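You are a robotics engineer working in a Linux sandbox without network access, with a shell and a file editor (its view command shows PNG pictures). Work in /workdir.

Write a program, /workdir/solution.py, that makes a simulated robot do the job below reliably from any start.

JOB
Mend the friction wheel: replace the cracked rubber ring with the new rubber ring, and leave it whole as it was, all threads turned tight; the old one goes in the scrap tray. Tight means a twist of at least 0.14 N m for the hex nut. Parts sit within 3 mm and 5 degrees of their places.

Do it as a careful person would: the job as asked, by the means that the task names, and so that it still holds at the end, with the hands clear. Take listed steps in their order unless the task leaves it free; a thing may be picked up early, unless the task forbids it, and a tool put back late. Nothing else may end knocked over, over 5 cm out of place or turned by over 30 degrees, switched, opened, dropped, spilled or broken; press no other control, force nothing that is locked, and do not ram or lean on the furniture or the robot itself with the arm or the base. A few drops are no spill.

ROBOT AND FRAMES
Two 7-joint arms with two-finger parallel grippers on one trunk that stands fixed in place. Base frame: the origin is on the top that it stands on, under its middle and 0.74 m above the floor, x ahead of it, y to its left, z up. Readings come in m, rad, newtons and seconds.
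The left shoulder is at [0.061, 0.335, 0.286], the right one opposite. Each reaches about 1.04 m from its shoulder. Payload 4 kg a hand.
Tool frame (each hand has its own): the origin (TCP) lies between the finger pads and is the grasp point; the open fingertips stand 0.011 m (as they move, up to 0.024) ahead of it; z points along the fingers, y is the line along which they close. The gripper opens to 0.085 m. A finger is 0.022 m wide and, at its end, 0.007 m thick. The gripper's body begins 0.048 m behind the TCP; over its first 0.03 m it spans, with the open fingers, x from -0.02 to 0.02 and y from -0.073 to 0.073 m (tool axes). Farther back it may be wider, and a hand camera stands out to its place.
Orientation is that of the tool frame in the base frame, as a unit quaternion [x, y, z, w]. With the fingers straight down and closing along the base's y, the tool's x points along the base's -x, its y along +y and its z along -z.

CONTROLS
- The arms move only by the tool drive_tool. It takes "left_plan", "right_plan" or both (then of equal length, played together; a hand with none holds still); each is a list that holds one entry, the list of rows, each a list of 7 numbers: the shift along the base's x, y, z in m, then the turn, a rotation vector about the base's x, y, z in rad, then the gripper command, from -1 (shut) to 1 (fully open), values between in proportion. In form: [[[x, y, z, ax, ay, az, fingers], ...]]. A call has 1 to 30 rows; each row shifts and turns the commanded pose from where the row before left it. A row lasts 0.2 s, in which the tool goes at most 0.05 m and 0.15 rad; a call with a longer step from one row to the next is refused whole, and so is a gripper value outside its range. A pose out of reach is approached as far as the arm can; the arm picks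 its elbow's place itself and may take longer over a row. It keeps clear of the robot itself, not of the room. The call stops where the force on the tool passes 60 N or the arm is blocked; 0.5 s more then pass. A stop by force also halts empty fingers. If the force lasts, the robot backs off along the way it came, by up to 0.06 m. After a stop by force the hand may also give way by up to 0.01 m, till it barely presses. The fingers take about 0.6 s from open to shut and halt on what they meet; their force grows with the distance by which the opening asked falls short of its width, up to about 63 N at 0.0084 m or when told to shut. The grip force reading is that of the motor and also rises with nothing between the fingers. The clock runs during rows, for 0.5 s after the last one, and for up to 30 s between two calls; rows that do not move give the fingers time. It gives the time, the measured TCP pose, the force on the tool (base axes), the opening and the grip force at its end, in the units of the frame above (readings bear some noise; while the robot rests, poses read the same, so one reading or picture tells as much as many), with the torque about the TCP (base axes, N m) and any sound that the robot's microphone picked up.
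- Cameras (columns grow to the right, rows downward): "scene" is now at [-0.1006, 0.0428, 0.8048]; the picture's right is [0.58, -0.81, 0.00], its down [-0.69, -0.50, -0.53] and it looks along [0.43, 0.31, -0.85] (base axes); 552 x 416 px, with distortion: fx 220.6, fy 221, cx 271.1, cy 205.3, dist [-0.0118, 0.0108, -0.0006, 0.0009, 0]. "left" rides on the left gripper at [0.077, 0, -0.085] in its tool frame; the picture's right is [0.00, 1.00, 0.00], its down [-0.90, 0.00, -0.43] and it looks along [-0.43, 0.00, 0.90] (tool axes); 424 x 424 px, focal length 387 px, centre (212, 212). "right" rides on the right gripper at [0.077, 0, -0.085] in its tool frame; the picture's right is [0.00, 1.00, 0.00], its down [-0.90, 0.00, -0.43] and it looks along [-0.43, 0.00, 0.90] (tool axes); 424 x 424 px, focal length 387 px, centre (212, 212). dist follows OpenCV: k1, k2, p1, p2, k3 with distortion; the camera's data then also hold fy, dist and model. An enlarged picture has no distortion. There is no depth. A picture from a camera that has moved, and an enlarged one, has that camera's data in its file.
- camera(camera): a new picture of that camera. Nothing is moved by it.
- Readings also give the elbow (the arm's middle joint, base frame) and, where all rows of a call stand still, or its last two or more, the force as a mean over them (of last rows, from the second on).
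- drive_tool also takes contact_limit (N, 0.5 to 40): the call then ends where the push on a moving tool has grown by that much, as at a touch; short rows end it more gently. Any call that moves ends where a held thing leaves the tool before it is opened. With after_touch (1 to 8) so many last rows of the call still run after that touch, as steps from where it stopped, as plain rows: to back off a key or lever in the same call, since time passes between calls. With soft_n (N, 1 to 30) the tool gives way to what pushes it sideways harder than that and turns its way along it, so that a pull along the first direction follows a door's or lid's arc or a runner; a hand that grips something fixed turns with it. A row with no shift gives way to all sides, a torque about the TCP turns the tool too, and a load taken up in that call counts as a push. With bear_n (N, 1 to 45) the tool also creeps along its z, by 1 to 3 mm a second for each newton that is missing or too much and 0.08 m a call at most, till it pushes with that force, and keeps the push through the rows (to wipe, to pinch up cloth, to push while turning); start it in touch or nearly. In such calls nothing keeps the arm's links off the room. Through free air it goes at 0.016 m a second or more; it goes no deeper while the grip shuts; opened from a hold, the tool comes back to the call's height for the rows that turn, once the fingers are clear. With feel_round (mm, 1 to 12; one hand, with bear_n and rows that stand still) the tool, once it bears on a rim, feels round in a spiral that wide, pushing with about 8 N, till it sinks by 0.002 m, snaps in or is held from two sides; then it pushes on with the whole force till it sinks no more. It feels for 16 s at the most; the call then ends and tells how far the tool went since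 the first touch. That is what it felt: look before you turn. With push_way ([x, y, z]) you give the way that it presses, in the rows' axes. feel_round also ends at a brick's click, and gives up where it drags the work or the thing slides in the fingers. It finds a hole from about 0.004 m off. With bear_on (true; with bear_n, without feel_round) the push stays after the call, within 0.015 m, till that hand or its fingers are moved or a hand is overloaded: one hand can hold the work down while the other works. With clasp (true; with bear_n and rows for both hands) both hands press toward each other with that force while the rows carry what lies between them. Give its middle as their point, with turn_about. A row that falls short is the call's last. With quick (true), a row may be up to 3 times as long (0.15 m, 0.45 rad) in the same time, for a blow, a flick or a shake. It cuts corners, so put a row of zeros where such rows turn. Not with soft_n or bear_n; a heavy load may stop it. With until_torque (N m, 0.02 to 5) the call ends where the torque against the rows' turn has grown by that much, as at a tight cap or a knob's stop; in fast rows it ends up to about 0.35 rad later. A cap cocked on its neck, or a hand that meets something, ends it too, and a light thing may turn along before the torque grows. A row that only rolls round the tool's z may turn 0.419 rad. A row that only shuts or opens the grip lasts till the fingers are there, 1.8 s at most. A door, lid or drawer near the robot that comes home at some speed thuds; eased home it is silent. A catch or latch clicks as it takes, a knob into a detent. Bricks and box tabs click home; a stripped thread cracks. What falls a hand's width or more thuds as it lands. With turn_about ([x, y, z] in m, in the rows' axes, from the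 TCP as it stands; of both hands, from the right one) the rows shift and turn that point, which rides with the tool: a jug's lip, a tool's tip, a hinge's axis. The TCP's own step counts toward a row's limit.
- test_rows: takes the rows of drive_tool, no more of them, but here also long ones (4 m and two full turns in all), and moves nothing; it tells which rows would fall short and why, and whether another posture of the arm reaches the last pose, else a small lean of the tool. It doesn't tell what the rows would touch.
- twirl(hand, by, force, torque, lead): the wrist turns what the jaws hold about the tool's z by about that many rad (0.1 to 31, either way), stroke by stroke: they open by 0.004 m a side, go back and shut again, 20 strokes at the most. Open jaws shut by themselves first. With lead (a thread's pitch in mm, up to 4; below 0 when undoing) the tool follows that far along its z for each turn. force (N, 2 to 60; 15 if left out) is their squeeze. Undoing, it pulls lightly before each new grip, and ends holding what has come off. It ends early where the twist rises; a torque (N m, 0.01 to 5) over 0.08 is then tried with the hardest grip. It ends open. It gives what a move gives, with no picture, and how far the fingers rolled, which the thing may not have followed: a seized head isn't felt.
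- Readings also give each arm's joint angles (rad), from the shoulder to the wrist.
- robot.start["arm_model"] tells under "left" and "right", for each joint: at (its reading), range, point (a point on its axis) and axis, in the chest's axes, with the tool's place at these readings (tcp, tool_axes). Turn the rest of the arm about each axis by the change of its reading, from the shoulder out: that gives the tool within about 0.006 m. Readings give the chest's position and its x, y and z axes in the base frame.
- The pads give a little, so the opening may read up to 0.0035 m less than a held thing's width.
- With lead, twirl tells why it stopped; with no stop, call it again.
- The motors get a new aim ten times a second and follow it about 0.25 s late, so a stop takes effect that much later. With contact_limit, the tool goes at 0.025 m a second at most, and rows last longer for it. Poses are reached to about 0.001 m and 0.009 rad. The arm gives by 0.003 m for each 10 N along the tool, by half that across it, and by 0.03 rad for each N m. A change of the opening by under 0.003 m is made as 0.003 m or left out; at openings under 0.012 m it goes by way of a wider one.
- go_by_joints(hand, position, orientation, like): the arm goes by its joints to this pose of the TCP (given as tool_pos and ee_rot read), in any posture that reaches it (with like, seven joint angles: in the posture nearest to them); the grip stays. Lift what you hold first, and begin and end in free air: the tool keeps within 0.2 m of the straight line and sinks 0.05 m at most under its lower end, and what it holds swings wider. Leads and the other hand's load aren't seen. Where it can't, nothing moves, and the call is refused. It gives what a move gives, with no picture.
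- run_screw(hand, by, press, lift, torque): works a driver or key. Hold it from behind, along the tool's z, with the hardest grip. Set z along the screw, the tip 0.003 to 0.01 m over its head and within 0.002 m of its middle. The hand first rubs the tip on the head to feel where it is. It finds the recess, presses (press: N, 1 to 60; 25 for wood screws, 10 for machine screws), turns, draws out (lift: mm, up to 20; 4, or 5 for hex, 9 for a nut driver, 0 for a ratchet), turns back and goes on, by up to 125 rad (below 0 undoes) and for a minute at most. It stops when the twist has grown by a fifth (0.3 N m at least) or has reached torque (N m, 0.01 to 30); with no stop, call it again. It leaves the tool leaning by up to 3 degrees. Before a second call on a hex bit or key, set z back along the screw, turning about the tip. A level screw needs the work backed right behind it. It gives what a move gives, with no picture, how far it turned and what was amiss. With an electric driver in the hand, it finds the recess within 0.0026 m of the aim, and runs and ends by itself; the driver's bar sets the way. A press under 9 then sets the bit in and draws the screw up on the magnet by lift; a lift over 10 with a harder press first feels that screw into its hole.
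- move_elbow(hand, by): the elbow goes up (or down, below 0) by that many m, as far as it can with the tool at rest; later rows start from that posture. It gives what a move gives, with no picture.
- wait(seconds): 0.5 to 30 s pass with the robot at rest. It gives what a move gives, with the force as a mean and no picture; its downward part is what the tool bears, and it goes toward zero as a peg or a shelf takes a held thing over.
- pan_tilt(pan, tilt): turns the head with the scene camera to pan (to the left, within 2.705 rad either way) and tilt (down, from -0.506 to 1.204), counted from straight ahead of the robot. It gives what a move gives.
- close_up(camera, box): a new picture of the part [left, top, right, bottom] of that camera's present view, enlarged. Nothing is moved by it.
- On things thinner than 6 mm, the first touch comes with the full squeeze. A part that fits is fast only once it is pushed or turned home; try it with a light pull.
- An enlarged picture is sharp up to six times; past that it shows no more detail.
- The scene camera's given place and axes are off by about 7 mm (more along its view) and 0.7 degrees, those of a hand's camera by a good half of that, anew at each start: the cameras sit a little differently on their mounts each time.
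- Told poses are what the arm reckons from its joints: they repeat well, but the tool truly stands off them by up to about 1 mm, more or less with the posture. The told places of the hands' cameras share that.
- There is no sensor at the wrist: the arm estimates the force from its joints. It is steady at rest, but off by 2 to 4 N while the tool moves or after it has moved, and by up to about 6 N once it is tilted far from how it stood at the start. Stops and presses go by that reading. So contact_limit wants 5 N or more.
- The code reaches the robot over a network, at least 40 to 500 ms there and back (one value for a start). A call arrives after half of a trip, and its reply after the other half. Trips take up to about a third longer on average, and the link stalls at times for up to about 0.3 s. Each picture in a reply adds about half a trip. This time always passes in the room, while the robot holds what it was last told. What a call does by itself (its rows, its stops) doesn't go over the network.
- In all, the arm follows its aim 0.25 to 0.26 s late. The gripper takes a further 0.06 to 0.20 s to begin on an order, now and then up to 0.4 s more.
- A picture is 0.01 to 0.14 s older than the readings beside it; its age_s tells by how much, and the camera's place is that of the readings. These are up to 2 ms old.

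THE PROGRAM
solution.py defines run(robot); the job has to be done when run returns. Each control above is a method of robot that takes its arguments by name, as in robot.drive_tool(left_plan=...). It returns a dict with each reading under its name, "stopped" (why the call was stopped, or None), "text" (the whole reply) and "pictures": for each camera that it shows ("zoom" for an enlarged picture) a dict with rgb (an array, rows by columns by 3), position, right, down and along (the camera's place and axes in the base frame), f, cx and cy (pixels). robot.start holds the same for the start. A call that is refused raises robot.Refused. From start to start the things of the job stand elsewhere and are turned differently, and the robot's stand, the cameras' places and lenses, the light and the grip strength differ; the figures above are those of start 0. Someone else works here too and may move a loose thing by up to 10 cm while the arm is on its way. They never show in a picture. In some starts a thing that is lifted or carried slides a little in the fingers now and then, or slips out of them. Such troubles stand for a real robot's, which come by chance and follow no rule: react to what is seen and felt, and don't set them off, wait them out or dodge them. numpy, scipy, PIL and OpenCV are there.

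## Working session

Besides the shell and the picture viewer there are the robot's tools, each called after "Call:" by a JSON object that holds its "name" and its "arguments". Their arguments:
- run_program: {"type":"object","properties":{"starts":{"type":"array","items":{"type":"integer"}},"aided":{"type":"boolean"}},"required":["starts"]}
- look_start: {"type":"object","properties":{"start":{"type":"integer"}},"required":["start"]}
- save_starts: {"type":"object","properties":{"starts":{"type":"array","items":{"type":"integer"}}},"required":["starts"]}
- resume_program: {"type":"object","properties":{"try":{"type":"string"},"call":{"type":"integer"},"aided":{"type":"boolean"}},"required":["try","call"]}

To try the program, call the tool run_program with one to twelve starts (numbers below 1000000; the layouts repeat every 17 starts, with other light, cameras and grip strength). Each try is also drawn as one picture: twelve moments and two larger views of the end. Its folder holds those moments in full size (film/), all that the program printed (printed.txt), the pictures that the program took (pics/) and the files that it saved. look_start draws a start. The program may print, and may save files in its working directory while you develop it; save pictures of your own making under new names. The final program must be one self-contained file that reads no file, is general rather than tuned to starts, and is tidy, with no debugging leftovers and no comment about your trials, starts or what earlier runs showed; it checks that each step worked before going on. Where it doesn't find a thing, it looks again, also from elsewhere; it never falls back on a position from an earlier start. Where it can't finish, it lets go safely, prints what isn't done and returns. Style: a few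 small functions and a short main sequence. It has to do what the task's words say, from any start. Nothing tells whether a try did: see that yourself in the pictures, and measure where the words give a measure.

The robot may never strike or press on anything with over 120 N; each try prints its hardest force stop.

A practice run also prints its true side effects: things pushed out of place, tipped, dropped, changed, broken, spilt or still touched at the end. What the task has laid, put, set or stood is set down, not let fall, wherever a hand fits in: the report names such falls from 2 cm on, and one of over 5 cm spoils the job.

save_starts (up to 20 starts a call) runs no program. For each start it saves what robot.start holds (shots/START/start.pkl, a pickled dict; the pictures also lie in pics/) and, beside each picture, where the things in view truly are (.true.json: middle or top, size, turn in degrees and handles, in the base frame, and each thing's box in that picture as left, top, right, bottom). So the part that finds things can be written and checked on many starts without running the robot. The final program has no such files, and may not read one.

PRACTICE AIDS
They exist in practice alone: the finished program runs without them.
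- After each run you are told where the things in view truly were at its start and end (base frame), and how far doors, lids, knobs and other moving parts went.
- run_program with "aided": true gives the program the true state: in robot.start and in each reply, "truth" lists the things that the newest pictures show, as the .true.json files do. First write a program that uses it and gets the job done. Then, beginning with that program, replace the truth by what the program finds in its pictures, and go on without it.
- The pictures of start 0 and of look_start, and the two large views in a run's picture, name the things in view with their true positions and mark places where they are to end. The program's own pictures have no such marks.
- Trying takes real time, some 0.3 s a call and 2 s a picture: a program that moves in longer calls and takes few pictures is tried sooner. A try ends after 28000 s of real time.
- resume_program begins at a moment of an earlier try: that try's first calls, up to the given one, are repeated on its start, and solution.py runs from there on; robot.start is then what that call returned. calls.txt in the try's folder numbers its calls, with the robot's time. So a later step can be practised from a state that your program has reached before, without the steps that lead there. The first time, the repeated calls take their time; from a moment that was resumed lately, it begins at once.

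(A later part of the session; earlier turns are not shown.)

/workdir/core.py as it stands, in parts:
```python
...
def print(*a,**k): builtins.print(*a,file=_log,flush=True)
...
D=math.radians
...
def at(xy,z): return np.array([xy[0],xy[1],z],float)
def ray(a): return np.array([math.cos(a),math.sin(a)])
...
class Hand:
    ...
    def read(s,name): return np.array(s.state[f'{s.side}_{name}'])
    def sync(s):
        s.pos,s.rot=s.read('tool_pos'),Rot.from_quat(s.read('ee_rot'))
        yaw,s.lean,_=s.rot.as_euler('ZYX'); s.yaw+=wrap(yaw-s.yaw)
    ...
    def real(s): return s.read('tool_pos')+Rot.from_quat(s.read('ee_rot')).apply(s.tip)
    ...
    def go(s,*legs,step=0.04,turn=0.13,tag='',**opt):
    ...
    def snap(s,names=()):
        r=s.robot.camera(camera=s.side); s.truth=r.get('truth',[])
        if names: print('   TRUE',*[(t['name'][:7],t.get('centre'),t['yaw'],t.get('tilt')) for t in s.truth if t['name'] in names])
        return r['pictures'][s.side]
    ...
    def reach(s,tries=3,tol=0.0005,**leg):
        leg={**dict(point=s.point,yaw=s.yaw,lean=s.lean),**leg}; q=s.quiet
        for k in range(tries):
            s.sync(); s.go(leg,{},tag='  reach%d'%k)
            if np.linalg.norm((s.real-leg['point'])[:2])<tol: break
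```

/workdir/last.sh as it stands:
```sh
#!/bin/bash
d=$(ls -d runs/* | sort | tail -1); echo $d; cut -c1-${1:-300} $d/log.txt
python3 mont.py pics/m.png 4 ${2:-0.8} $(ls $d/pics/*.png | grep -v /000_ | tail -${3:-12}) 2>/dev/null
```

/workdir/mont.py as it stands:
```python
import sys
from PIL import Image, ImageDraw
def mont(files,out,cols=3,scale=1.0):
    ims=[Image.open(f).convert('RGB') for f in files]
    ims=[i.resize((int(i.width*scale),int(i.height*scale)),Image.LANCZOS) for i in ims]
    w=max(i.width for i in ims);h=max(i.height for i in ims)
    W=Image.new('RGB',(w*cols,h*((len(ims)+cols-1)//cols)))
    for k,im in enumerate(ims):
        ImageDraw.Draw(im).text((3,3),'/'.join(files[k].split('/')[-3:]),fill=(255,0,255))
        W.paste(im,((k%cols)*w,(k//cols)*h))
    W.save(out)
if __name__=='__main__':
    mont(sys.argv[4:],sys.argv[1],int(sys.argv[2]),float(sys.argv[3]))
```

View /workdir/pics/m.png

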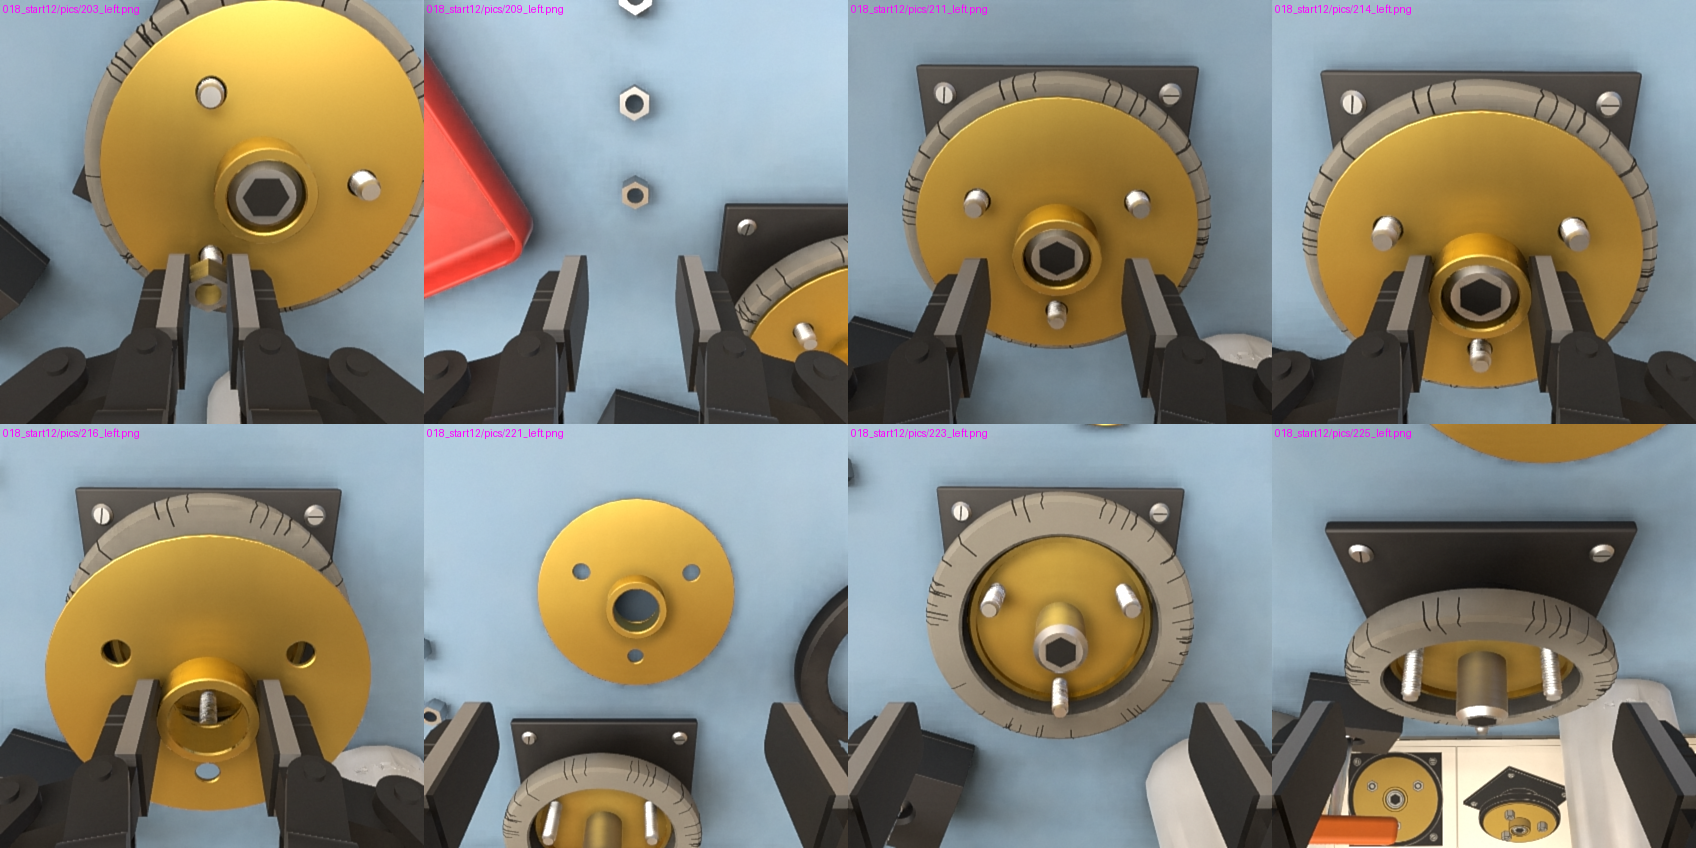

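```bash
cd /workdir && cat > solution.py <<'E'
import sys; sys.path.insert(0,'/workdir')
from core import *
ALL=('side plate','cracked rubber ring','new rubber ring')
def run(robot):
    W=np.array([0.2,-0.22]); L=Hand(robot,'left'); R=Hand(robot,'right')
    try: job(robot,W,L,R)
    except Trouble as e: print('TROUBLE',e)
def job(robot,W,H,R):
    H.tip=np.array([0,0,0.0245]); F=H.tip.copy()
    # old ring: wall at azimuth 0, closing axis radial -> yaw 90 or -90
    g=W+0.0545*ray(0)
    H.reach(point=at(g,0.07),yaw=D(-90),width=0.034); H.snap()
    H.go(dict(point=at(g,0.030)),step=0.003,contact_limit=7,tag='down')
    H.go(dict(point=H.real+[0,0,0.0015]),{})
    H.go(dict(width=0.008),{},{},tag='grip'); H.snap(ALL); H.sync()
    H.tip=H.rot.inv().apply(at(W,0.033)-H.pos)
    H.go(dict(point=at(W,0.075)),step=0.004,contact_limit=15,tag='lift'); H.snap(ALL)
    T=np.array([0.288,0.053])
    H.go(dict(point=at(W,0.09)),dict(point=at(T,0.09)),{}); H.snap(ALL)
    H.go(dict(point=at(T,0.02)),{}); H.go(dict(point=at(T,-0.005)),step=0.003,contact_limit=7,tag='set')
    H.go(dict(width=0.032),{}); H.tip=F; H.go(dict(point=H.point+[0,0,0.09])); H.snap(ALL)
    H.go(dict(point=at(W,0.10),yaw=0,width=0.085)); H.snap(ALL)
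    H.go(dict(point=at(W+[0.045,0],0.07),lean=0.6)); H.snap()
    H.go(dict(point=at(W,0.10),lean=0))
    N=np.array([0.309,-0.401]); g=N+0.0545*ray(D(90))
    H.reach(point=at(g,0.05),yaw=0,width=0.034); H.snap(ALL)
    H.go(dict(point=at(g,0.006)),{},step=0.01)
    H.go(dict(width=0.008),{},{},tag='grip'); H.snap(ALL); H.sync()
    H.tip=H.rot.inv().apply(at(N,0)-H.pos)
    H.go(dict(point=at(N,0.08)),step=0.02); H.snap(ALL)
    H.go(dict(point=at(W,0.08),yaw=D(-90))); H.reach(point=at(W,0.05),lean=0); H.snap(ALL)
    H.go(dict(point=at(W,0.025)),step=0.003,contact_limit=7,tag='set'); H.snap(ALL)
    H.go(dict(width=0.032),{}); H.tip=F; H.go(dict(point=H.point+[0,0,0.06]))
    H.go(dict(point=at(W,0.10),yaw=0,width=0.085)); H.snap(ALL)
    P=np.array([0.345,-0.241])
    H.reach(point=at(P,0.03),width=0.045); H.go(dict(point=at(P,0.005)),{},step=0.01); H.go(dict(width=0.02),{},{}); H.sync()
    H.tip=H.rot.inv().apply(at(P,0)-H.pos)
    H.go(dict(point=at(P,0.075)),dict(point=at(W,0.075))); H.reach(point=at(W,0.068),lean=0,yaw=0); H.snap(ALL)
    H.go(dict(point=at(W,0.040)),step=0.003,contact_limit=7,tag='set'); H.snap(ALL)
    H.go({},{},{},{},bear_n=10,tag='bear'); H.snap(ALL)
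    H.go(dict(width=0.045),{}); H.tip=F; H.go(dict(point=at(W,0.1),width=0.085)); H.snap(ALL)
E
```

```text
(no output)
```

Call:
{"name": "resume_program", "arguments": {"try": "018_start12", "call": 186, "aided": true}}

```text
start 12: the program ran to its end; ended at 520 s after 10 calls; force stops 1, the hardest at 73 N; side effects: fw worn is still touched; picture: runs/019_start12/film.png
truly, at the start (base frame, m): new rubber ring middle [0.309, -0.401, 0.007], turned 178.0 degrees; side plate middle [0.2, -0.22, 0.056], turned 90.0 degrees; hex nut middle [0.165, -0.22, 0.055], turned 90.0 degrees; hex nut middle [0.217, -0.25, 0.055], turned 90.0 degrees; hex nut middle [0.217, -0.19, 0.055], turned 90.0 degrees; cracked rubber ring middle [0.2, -0.22, 0.04], turned 90.0 degrees; scrap top [0.288, 0.053, 0.004], turned 115.0 degrees; scrap tray middle [0.288, 0.053, 0.015], turned 115.0 degrees
truly, at the end (base frame, m): new rubber ring middle [0.309, -0.401, 0.007], turned 178.0 degrees; side plate middle [0.345, -0.241, 0.009], turned 90.0 degrees; hex nut middle [0.27, -0.11, 0.005], turned 90.0 degrees; cracked rubber ring middle [0.198, -0.22, 0.04], turned 90.0 degrees; scrap top [0.288, 0.053, 0.004], turned 115.0 degrees; socket wrench middle [0.074, -0.116, 0.057], turned 69.0 degrees; wrench stand middle [0.074, -0.117, 0.019], turned 69.0 degrees; scrap tray middle [0.288, 0.053, 0.015], turned 115.0 degrees; leaflet middle [-0.142, -0.261, 0.133], turned 91.0 degrees
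```

```bash
cd /workdir && ./last.sh 200 0.9 20; tail -3 runs/019*/calls.txt | cut -c1-200
```

```text
runs/019_start12
  reach0 l t=505 pt [ 0.2538 -0.2192  0.0694] e [-0.9  0.7 -0.6] er [ 0.3 -0.4  0.2] yaw -90 F [0.9 0.6 0.1] Tz -0.1 w 0.0343 gf 0.0 q7 0.517 
  reach1 l t=506 pt [ 0.2542 -0.2203  0.0707] e [-0.2 -0.3  0.7] er [-0.1  0.2  0.2] yaw -90 F [0.1 0.1 0.8] Tz -0.08 w 0.0343 gf 0.1 q7 0.525 
down l t=510 pt [ 0.255  -0.2204  0.032 ] e [ 0.7 -0.4  2. ] er [-0.   0.4  0.1] yaw -90 F [0.8 2.  5.9] Tz -0.2 w 0.0347 gf 1.0 q7 0.534 
 l t=511 pt [ 0.2556 -0.2214  0.0332] e [ 0.7 -1.  -0.3] er [-0.1  0.2  0.2] yaw -90 F [-0.4  0.5  2.4] Tz -0.09 w 0.0343 gf 0.1 q7 0.532 
grip l t=517 pt [ 0.2504 -0.2214  0.0334] e [-4.3 -1.  -0.1] er [ 0.1  0.8 -0.4] yaw -90 F [-4.5  3.7  4.1] Tz -0.37 w 0.0208 gf 62.8 q7 0.539 
   TRUE ('new rub', [0.309, -0.401, 0.007], 178.0, 0) ('side pl', [0.345, -0.241, 0.009], 90.0, 0) ('cracked', [0.198, -0.22, 0.04], 90.0, 0)
lift l t=518 pt [ 0.1999 -0.22    0.0328] e [  0.2  -0.  -42.6] er [-0.2  0.5 -0.1] yaw -90 F [1.  0.4 2.3] Tz -0.17 w 0.0208 gf 63.2 q7 0.534 stopped in row 4 (left hand): the force on the tool chang
   TRUE ('new rub', [0.309, -0.401, 0.007], 178.0, 0) ('side pl', [0.345, -0.241, 0.009], 90.0, 0) ('cracked', [0.198, -0.22, 0.04], 90.0, 0)
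 l t=520 pt [ 0.2018 -0.2208  0.0341] e [ -86.  -271.2  -56.1] er [-4.3  0.3  0.7] yaw -90 F [1.8 0.5 2.3] Tz -0.12 w 0.0304 gf 0.2 q7 0.557 stopped in row 5 (left hand): the force on the tool passed 
TROUBLE stopped in row 5 (left hand): the force on the tool passed its limit at 73 N (the readings are from after the stop); the commanded pose is now the measured one
194 518.0 s drive_tool
195 518.1 s camera
196 519.5 s drive_tool
```

View /workdir/pics/m.png

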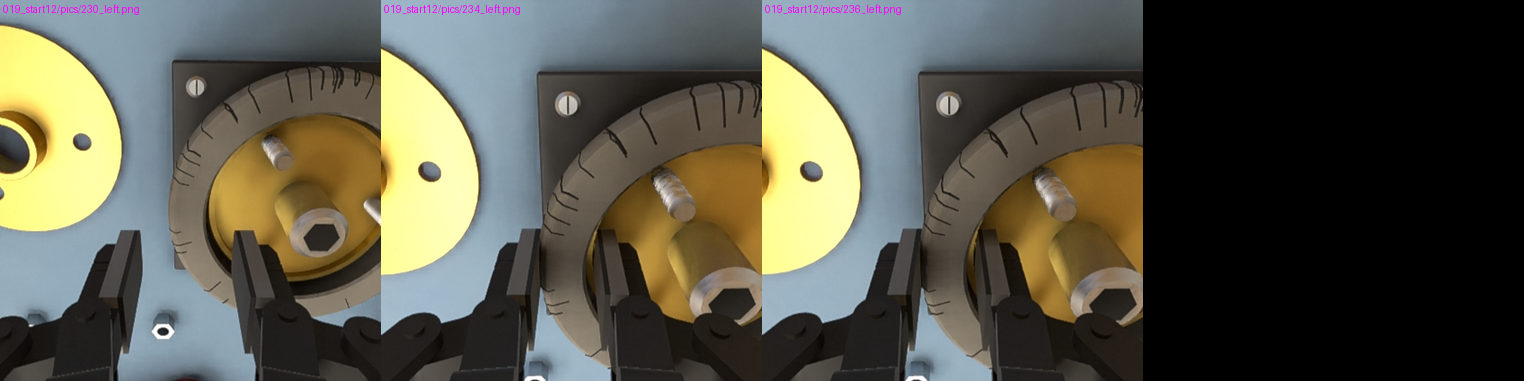

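```bash
cd /workdir && python3 - <<'E'
s=open('solution.py').read()
s=s.replace("""    H.reach(point=at(g,0.07),yaw=D(-90),width=0.034); H.snap()
    H.go(dict(point=at(g,0.030)),step=0.003,contact_limit=7,tag='down')
    H.go(dict(point=H.real+[0,0,0.0015]),{})
""","""    H.reach(point=at(g,0.06),yaw=D(-90),width=0.022); H.snap()
    H.go(dict(point=at(g,0.030)),step=0.003,contact_limit=7,tag='down')
    H.go(dict(point=H.real+[0,0,0.0015]),{})
""").replace("H.go(dict(point=at(W,0.075)),step=0.004,contact_limit=15,tag='lift'); H.snap(ALL)","if H.go(dict(point=at(W,0.075)),step=0.004,contact_limit=15,tag='lift'): return\n    H.snap(ALL)")
open('solution.py','w').write(s)
E
```

```text
(no output)
```

Call:
{"name": "resume_program", "arguments": {"try": "018_start12", "call": 186, "aided": true}}

```text
start 12: the program ran to its end; ended at 569 s after 55 calls; force stops 0; side effects: none; picture: runs/020_start12/film.png
truly, at the start (base frame, m): new rubber ring middle [0.309, -0.401, 0.007], turned 178.0 degrees; side plate middle [0.2, -0.22, 0.056], turned 90.0 degrees; hex nut middle [0.165, -0.22, 0.055], turned 90.0 degrees; hex nut middle [0.217, -0.25, 0.055], turned 90.0 degrees; hex nut middle [0.217, -0.19, 0.055], turned 90.0 degrees; cracked rubber ring middle [0.2, -0.22, 0.04], turned 90.0 degrees; scrap top [0.288, 0.053, 0.004], turned 115.0 degrees; scrap tray middle [0.288, 0.053, 0.015], turned 115.0 degrees
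truly, at the end (base frame, m): new rubber ring middle [0.2, -0.221, 0.04], turned 88.0 degrees; side plate middle [0.2, -0.22, 0.056], turned 89.0 degrees; socket wrench middle [0.074, -0.116, 0.057], turned 69.0 degrees; wrench stand middle [0.074, -0.117, 0.019], turned 69.0 degrees; leaflet middle [-0.142, -0.261, 0.133], turned 91.0 degrees
```

```bash
cd /workdir && ./last.sh 200 0.9 20; tail -3 runs/020*/calls.txt | cut -c1-200
```

```text
runs/020_start12
  reach0 l t=505 pt [ 0.2541 -0.2201  0.0594] e [-0.5 -0.2 -0.6] er [ 0.2 -0.3  0.2] yaw -90 F [0.4 0.8 1.5] Tz -0.05 w 0.0224 gf 0.0 q7 0.517 
down l t=508 pt [ 0.2547 -0.2193  0.0371] e [0.1 0.6 7.1] er [ 0.2 -0.2  0.2] yaw -90 F [-0.3  1.9  2.3] Tz -0.02 w 0.0224 gf 0.0 q7 0.52 stopped in row 10 (left hand): the force on the tool changed b
 l t=509 pt [ 0.2544 -0.2198  0.0385] e [-0.4 -0.5 -0.1] er [ 0.  -0.3  0. ] yaw -90 F [-1.2  1.7  1.6] Tz -0.06 w 0.0224 gf 0.0 q7 0.518 
grip l t=510 pt [ 0.2543 -0.2199  0.0387] e [-0.5 -0.6  0.1] er [ 0.  -0.3  0. ] yaw -90 F [-1.3  1.3  1.9] Tz -0.1 w 0.0182 gf 51.7 q7 0.517 
   TRUE ('new rub', [0.309, -0.401, 0.007], 178.0, 0) ('side pl', [0.345, -0.241, 0.009], 90.0, 0) ('cracked', [0.2, -0.22, 0.04], 89.0, 0)
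lift l t=513 pt [ 0.1997 -0.2203  0.0749] e [-0.3 -0.4 -0.1] er [0.2 0.  0. ] yaw -90 F [0.7 0.5 0.5] Tz -0.02 w 0.0182 gf 51.6 q7 0.503 
   TRUE ('new rub', [0.309, -0.401, 0.007], 178.0, 0) ('side pl', [0.345, -0.241, 0.009], 90.0, 0) ('cracked', [0.2, -0.22, 0.082], 89.0, 0)
 l t=516 pt [0.2876 0.0536 0.0903] e [-0.2  0.5 -0.1] er [ 0.1  0.4 -0.1] yaw -90 F [1.2 1.7 0.6] Tz -0.06 w 0.0182 gf 51.4 q7 1.009 
   TRUE ('new rub', [0.309, -0.401, 0.007], 178.0, 0) ('side pl', [0.345, -0.241, 0.009], 90.0, 0) ('cracked', [0.288, 0.054, 0.097], 89.0, 1)
 l t=517 pt [0.2876 0.0538 0.0198] e [-0.2  0.7 -0.6] er [ 0.1  0.4 -0.1] yaw -90 F [-0.7 -0.3  1.8] Tz 0.09 w 0.0182 gf 51.6 q7 1.063 
set l t=520 pt [0.2876 0.0531 0.0046] e [-0.2 -0.   9.2] er [ 0.1  0.4 -0.1] yaw -90 F [ 1.   1.8 -0.2] Tz 0.01 w 0.0182 gf 51.3 q7 1.07 stopped in row 9 (left hand): the force on the tool changed by 
 l t=520 pt [0.2879 0.053  0.0041] e [ 0.2  0.  -0.4] er [-0.2 -0.1  0.1] yaw -90 F [1.1 1.5 1.3] Tz 0.02 w 0.032 gf 0.0 q7 1.065 
 l t=522 pt [0.3419 0.0533 0.1005] e [-0.2  0.3  0.5] er [-0.3 -0.2  0.1] yaw -90 F [1.7 1.  0.5] Tz -0.22 w 0.032 gf 0.0 q7 0.976 
   TRUE ('new rub', [0.309, -0.401, 0.007], 178.0, 0) ('side pl', [0.345, -0.241, 0.009], 90.0, 0) ('cracked', [0.288, 0.053, 0.011], 89.0, 0)
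 l t=525 pt [ 0.1996 -0.2196  0.0996] e [-0.4  0.4 -0.4] er [ 0.  -0.1  0.1] yaw 0 F [2.6 1.6 1.9] Tz -0.11 w 0.0851 gf 0.1 q7 -0.944 
   TRUE ('new rub', [0.309, -0.401, 0.007], 178.0, 0) ('side pl', [0.345, -0.241, 0.009], 90.0, 0) ('cracked', [0.288, 0.053, 0.011], 89.0, 0)
 l t=527 pt [ 0.2445 -0.22    0.0696] e [-0.4 -0.1 -0.4] er [ 0.2  0.1 -0.2] yaw 0 F [0.8 0.9 1.2] Tz 0.12 w 0.0851 gf 0.0 q7 -0.717 
 l t=528 pt [ 0.2001 -0.2192  0.1   ] e [0.1 0.8 0. ] er [-0.1 -0.1  0. ] yaw 0 F [0.8 0.6 0.9] Tz -0.1 w 0.0851 gf 0.2 q7 -0.934 
  reach0 l t=531 pt [ 0.3094 -0.347   0.0499] e [ 0.3 -0.6 -0.1] er [ 0.3 -0.3  0. ] yaw 0 F [0.3 1.4 0.4] Tz -0.1 w 0.0337 gf 0.1 q7 -1.133 
  reach1 l t=532 pt [ 0.3083 -0.3469  0.0499] e [-0.6 -0.4 -0.1] er [-0.1  0.3 -0. ] yaw 0 F [ 0.1 -0.7  0.6] Tz -0.25 w 0.0337 gf 0.1 q7 -1.121 
  reach2 l t=533 pt [ 0.3096 -0.3461  0.0502] e [0.7 0.4 0.2] er [-0.1  0.3 -0. ] yaw 0 F [ 0.7 -0.9  0.3] Tz -0.15 w 0.0337 gf 0.0 q7 -1.117 
   TRUE ('new rub', [0.309, -0.401, 0.007], 178.0, 0) ('side pl', [0.345, -0.241, 0.009], 90.0, 0) ('cracked', [0.288, 0.053, 0.011], 89.0, 0)
 l t=534 pt [ 0.3093 -0.3469  0.0053] e [ 0.2 -0.4 -0.7] er [-0.1 -0.2  0. ] yaw 0 F [ 2.1  1.2 -0.2] Tz 0.01 w 0.0337 gf 0.1 q7 -1.096 
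grip l t=536 pt [ 0.3093 -0.3465  0.0065] e [0.3 0.  0.5] er [-0.1 -0.1  0. ] yaw 0 F [-0.6  2.6  1.3] Tz -0.15 w 0.0182 gf 58.8 q7 -1.096 
   TRUE ('new rub', [0.31, -0.4, 0.007], 178.0, 0) ('side pl', [0.345, -0.241, 0.009], 90.0, 0) ('cracked', [0.288, 0.053, 0.011], 89.0, 0)
 l t=538 pt [ 0.3098 -0.4013  0.0798] e [ 0.6 -0.3 -0.2] er [-0.  -0.1  0.1] yaw 0 F [0.7 1.5 0.6] Tz -0.12 w 0.0182 gf 58.6 q7 -1.173 
   TRUE ('new rub', [0.31, -0.4, 0.087], 178.0, 0) ('side pl', [0.345, -0.241, 0.009], 90.0, 0) ('cracked', [0.288, 0.053, 0.011], 89.0, 0)
 l t=542 pt [ 0.2007 -0.2196  0.0787] e [ 0.6  0.7 -1.1] er [ 0.  -0.2  0.3] yaw -90 F [-0.6 -0.2 -0.3] Tz -0.08 w 0.0182 gf 59.2 q7 0.548 
  reach0 l t=544 pt [ 0.2002 -0.2203  0.0501] e [ 0.3 -0.3 -0. ] er [-0.   0.2 -0. ] yaw -90 F [-0.9  0.6  0.8] Tz -0.19 w 0.0182 gf 59.1 q7 0.56 
   TRUE ('new rub', [0.201, -0.22, 0.057], 88.0, 0) ('side pl', [0.345, -0.241, 0.009], 90.0, 0) ('cracked', [0.288, 0.053, 0.011], 89.0, 0)
set l t=546 pt [ 0.1997 -0.2205  0.0327] e [-0.2 -0.5  7.6] er [-0.   0.2 -0. ] yaw -90 F [-0.1  2.3  1.9] Tz -0.13 w 0.0182 gf 58.6 q7 0.562 stopped in row 9 (left hand): the force on the tool change
   TRUE ('new rub', [0.2, -0.221, 0.04], 88.0, 0) ('side pl', [0.345, -0.241, 0.009], 90.0, 0) ('cracked', [0.288, 0.053, 0.011], 89.0, 0)
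 l t=547 pt [ 0.1998 -0.2207  0.0327] e [ 0.2 -0.2 -0.2] er [0.  0.2 0. ] yaw -90 F [0.2 1.6 1.6] Tz -0.12 w 0.032 gf 0.1 q7 0.562 
 l t=548 pt [ 0.2543 -0.2202  0.0997] e [0.2 0.7 0.3] er [-0.1  0.1  0. ] yaw -90 F [1.3 0.2 0.3] Tz -0.11 w 0.032 gf 0.1 q7 0.534 
 l t=551 pt [ 0.1993 -0.2196  0.0996] e [-0.7  0.4 -0.4] er [ 0.1  0.1 -0.1] yaw 0 F [1.1 1.3 2.2] Tz 0.05 w 0.0851 gf 0.0 q7 -0.908 
   TRUE ('new rub', [0.2, -0.221, 0.04], 88.0, 0) ('side pl', [0.345, -0.241, 0.009], 90.0, 0) ('cracked', [0.288, 0.053, 0.011], 89.0, 0)
  reach0 l t=553 pt [ 0.3451 -0.2405  0.0301] e [0.1 0.5 0.1] er [ 0.1  0.1 -0.2] yaw 0 F [0.3 0.6 1.4] Tz -0.08 w 0.0452 gf 0.0 q7 -0.761 
  reach1 l t=554 pt [ 0.3457 -0.2418  0.0301] e [ 0.7 -0.8  0.1] er [ 0.1  0.1 -0.2] yaw 0 F [-0.8  1.3  2.3] Tz -0.04 w 0.0452 gf 0.0 q7 -0.763 
  reach2 l t=555 pt [ 0.3447 -0.2409  0.0297] e [-0.4  0.1 -0.3] er [ 0.  -0.3  0.3] yaw 0 F [1.3 1.7 0.6] Tz -0.16 w 0.0452 gf 0.1 q7 -0.771 
 l t=556 pt [ 0.3445 -0.2409  0.0048] e [-0.6  0.2 -0.2] er [-0.3 -0.3  0.3] yaw 0 F [-0.9  0.   3.9] Tz -0.15 w 0.0452 gf 0.1 q7 -0.756 
 l t=558 pt [ 0.3446 -0.2409  0.0049] e [-0.5  0.2 -0.1] er [-0.3 -0.3  0.3] yaw 0 F [-0.2  0.6  1.9] Tz -0.15 w 0.0327 gf 61.7 q7 -0.754 
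 l t=560 pt [ 0.1998 -0.219   0.0748] e [-0.3  1.  -0.2] er [-0.  -0.1 -0. ] yaw 0 F [ 1.8  2.6 -2.4] Tz -0.18 w 0.0327 gf 62.6 q7 -0.904 
  reach0 l t=561 pt [ 0.1998 -0.2206  0.0681] e [-0.1 -0.6  0.1] er [ 0.1  0.2 -0.2] yaw 0 F [ 2.1  2.7 -1.9] Tz -0.03 w 0.0327 gf 62.7 q7 -0.892 
  reach1 l t=562 pt [ 0.1997 -0.2204  0.0682] e [-0.2 -0.5  0.2] er [0.2 0.2 0.3] yaw 0 F [ 2.3  2.9 -0.9] Tz -0.01 w 0.0327 gf 62.7 q7 -0.899 
  reach2 l t=562 pt [ 0.2007 -0.2198  0.0679] e [ 0.6  0.5 -0.1] er [-0.5 -0.2 -0.2] yaw 0 F [ 0.2  2.9 -1.6] Tz -0.06 w 0.0327 gf 63.1 q7 -0.885 
   TRUE ('new rub', [0.2, -0.221, 0.04], 88.0, 0) ('side pl', [0.201, -0.219, 0.077], 89.0, 0) ('cracked', [0.288, 0.053, 0.011], 89.0, 0)
set l t=565 pt [ 0.2001 -0.2201  0.0469] e [0.  0.2 6.9] er [-0.5 -0.2 -0.2] yaw 0 F [ 0.2  1.8 -0.5] Tz 0.0 w 0.0327 gf 63.0 q7 -0.876 stopped in row 10 (left hand): the force on the tool changed by 
   TRUE ('new rub', [0.2, -0.221, 0.04], 88.0, 0) ('side pl', [0.2, -0.22, 0.056], 89.0, 0) ('cracked', [0.288, 0.053, 0.011], 89.0, 0)
bear l t=566 pt [ 0.2001 -0.2202  0.0468] e [ 0.   0.1 -0.1] er [-0.5  0.  -0.1] yaw -0 F [-0.7  3.7  6.9] Tz -0.05 w 0.0327 gf 62.3 q7 -0.876 
   TRUE ('new rub', [0.2, -0.221, 0.04], 88.0, 0) ('side pl', [0.2, -0.22, 0.056], 89.0, 0) ('cracked', [0.288, 0.053, 0.011], 89.0, 0)
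 l t=568 pt [ 0.2005 -0.2201  0.043 ] e [ 0.3 -0.2 -3.8] er [ 0.5 -0.1  0. ] yaw -0 F [0.6 1.1 3.3] Tz 0.03 w 0.0452 gf 1.1 q7 -0.888 
 l t=569 pt [ 0.2006 -0.2199  0.0962] e [ 0.5 -0.  -3.8] er [ 0.3 -0.2 -0. ] yaw -0 F [ 0.1 -0.1  0.6] Tz -0.16 w 0.0851 gf 0.0 q7 -0.923 
   TRUE ('new rub', [0.2, -0.221, 0.04], 88.0, 0) ('side pl', [0.2, -0.22, 0.056], 89.0, 0) ('cracked', [0.288, 0.053, 0.011], 89.0, 0)
239 568.0 s drive_tool
240 569.0 s drive_tool
241 569.0 s camera
```

View /workdir/pics/m.png

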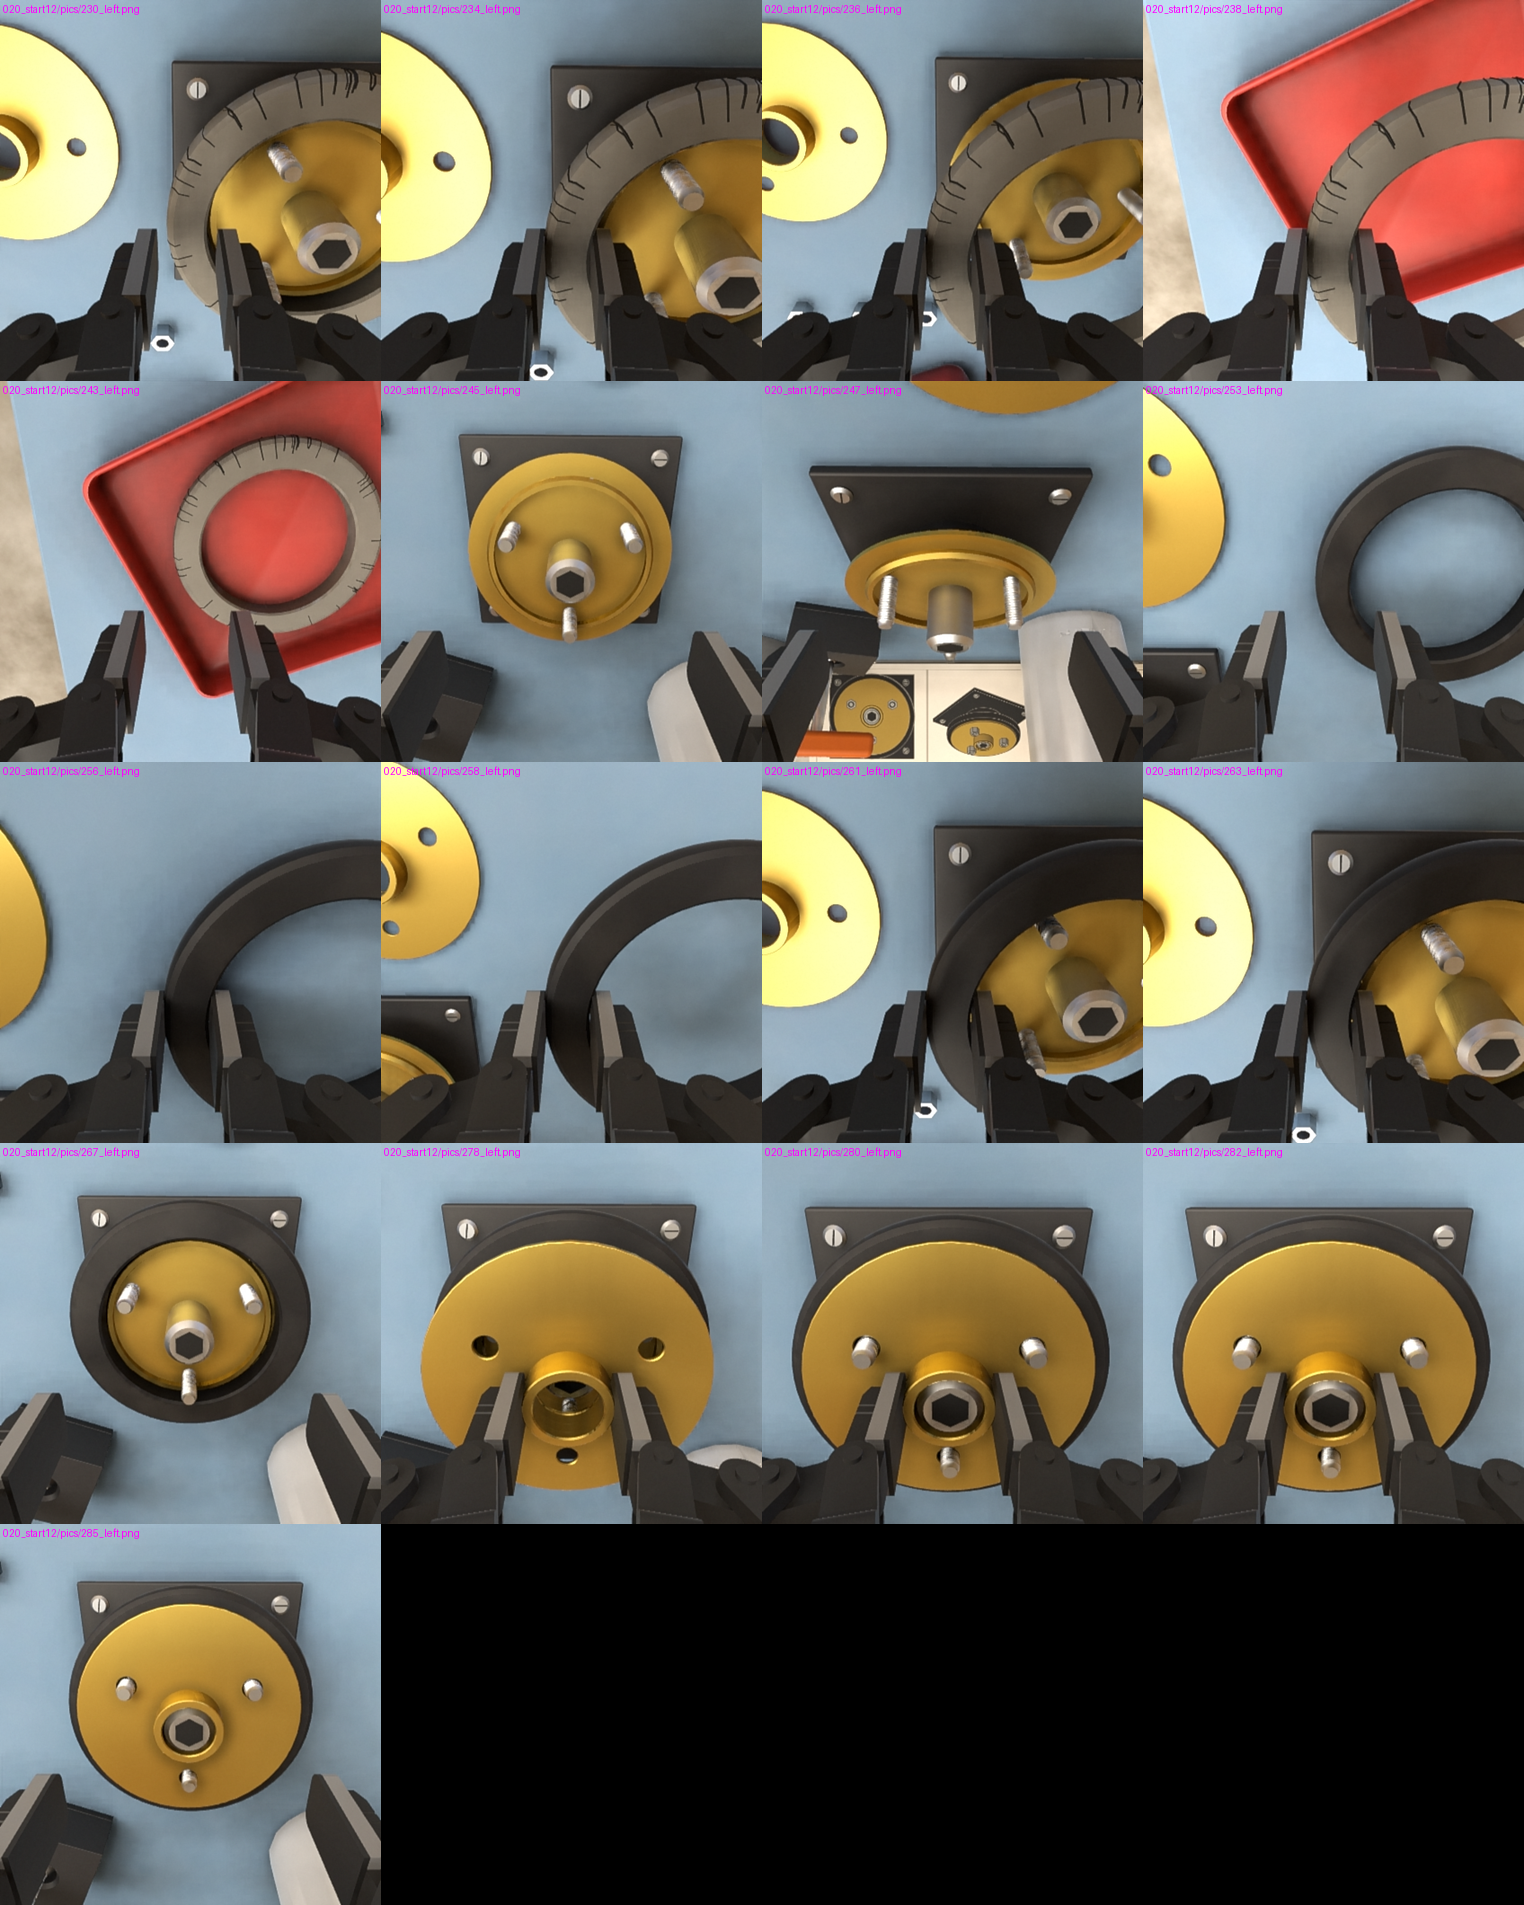

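```bash
cd /workdir && cat > solution.py <<'E'
import sys; sys.path.insert(0,'/workdir')
from core import *
NUT=('hex nut',)
def stroke(H,p,yaw,way,S=0.009,O=0.019):
    p1=p+[0,0,way*0.00125/6]
    return [dict(width=S),dict(point=p1,yaw=yaw+way*D(30)),{},dict(width=O),dict(yaw=yaw-way*D(30)),{}],p1
def run(robot):
    W=np.array([0.2,-0.22]); L=Hand(robot,'left'); R=Hand(robot,'right')
    try: job(robot,W,L,R)
    except Trouble as e: print('TROUBLE',e)
def job(robot,W,H,R):
    F=np.array([0,0,0.0245])
    for (az,yaw,spot,off) in ((60,60,(0.359,-0.11),(0,0)),(-60,-60,(0.315,-0.109),(0.0012,0)),(180,0,(0.27,-0.11),(0,0.002))):
        H.tip=F; H.quiet=True; yaw=D(yaw); n=W+0.035*ray(D(az))+off
        H.go(dict(point=at(spot,0.08),yaw=0,width=0.024)); H.reach(point=at(spot,0.02),lean=0)
        H.go(dict(point=at(spot,0.002)),{},step=0.01); H.go(dict(width=0.009),{}); H.sync()
        H.tip=H.rot.inv().apply(at(spot,0)-H.pos); print('tip',H.tip)
        H.go(dict(point=at(spot,0.08)),dict(point=at(n,0.08),yaw=yaw+D(30))); H.reach(point=at(n,0.063),lean=0,yaw=yaw+D(30)); H.snap(NUT); H.quiet=False
        H.go(dict(point=at(n,0.05)),step=0.002,contact_limit=6,tag='touch'); H.snap(NUT)
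        H.go({},dict(yaw=yaw-D(30)),{},bear_n=5,turn=0.13,tag='bear'); H.snap(NUT)
        p=H.real; p[:2]=n
        held=H.go(dict(point=p+[0,0,0.006]),step=0.002,contact_limit=7,tag='pull'); H.snap(NUT)
        if not held:
            H.go(dict(point=at(n,0.05)),step=0.002,contact_limit=6,tag='touch')
        H.go(dict(width=0.019),dict(yaw=yaw+D(30)),{}); H.snap(NUT)
        for k in range(3):
            H.sync(); H.go(dict(point=p,lean=0,yaw=yaw+D(30)),dict(width=0.009),{})
            H.go({},dict(yaw=yaw-D(30)),{},bear_n=5,turn=0.13,tag='bear'); p[2]=H.real[2]
            held=H.go(dict(point=H.real+[0,0,0.006]),step=0.002,contact_limit=7,tag='pull'); H.snap(NUT)
            if not held: H.go(dict(point=at(n,0.05)),step=0.002,contact_limit=6,tag='touch')
            H.go(dict(width=0.019),dict(yaw=yaw+D(30)),{})
        if az==60:
            for k in range(40):
                H.sync(); l,p=stroke(H,p,yaw,-1); p[2]=max(p[2],0.0495); H.quiet=k<28
                H.go(dict(point=p,yaw=yaw+D(30),lean=0),*l[:3],turn=0.36,quick=True,tag='s%d'%k); w=H.read('gripper_width')
                if k>27: H.snap(NUT)
                H.quiet=True; H.go(*l[3:],turn=0.36,quick=True)
                if w>0.0136: break
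        H.go(dict(point=at(n,0.09)))
E
```

```text
(no output)
```

Call:
{"name": "resume_program", "arguments": {"try": "020_start12", "call": 240, "aided": true}}

```text
start 12: the program ran to its end; ended at 847 s after 168 calls; force stops 0; side effects: none; picture: runs/021_start12/film.png
truly, at the start (base frame, m): new rubber ring middle [0.309, -0.401, 0.007], turned 178.0 degrees; side plate middle [0.2, -0.22, 0.056], turned 90.0 degrees; hex nut middle [0.165, -0.22, 0.055], turned 90.0 degrees; hex nut middle [0.217, -0.25, 0.055], turned 90.0 degrees; hex nut middle [0.217, -0.19, 0.055], turned 90.0 degrees; cracked rubber ring middle [0.2, -0.22, 0.04], turned 90.0 degrees; scrap top [0.288, 0.053, 0.004], turned 115.0 degrees; scrap tray middle [0.288, 0.053, 0.015], turned 115.0 degrees
truly, at the end (base frame, m): new rubber ring middle [0.2, -0.221, 0.04], turned 88.0 degrees; side plate middle [0.2, -0.22, 0.055], turned 89.0 degrees; hex nut middle [0.165, -0.22, 0.062], turned -120.0 degrees; hex nut middle [0.217, -0.25, 0.062], turned -119.0 degrees; hex nut middle [0.217, -0.19, 0.055], turned 86.0 degrees; cracked rubber ring middle [0.288, 0.053, 0.011], turned 89.0 degrees; socket wrench middle [0.074, -0.116, 0.057], turned 69.0 degrees; wrench stand middle [0.074, -0.117, 0.019], turned 69.0 degrees; leaflet middle [-0.142, -0.261, 0.133], turned 91.0 degrees; scrap tray middle [0.288, 0.053, 0.015], turned 115.0 degrees
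```

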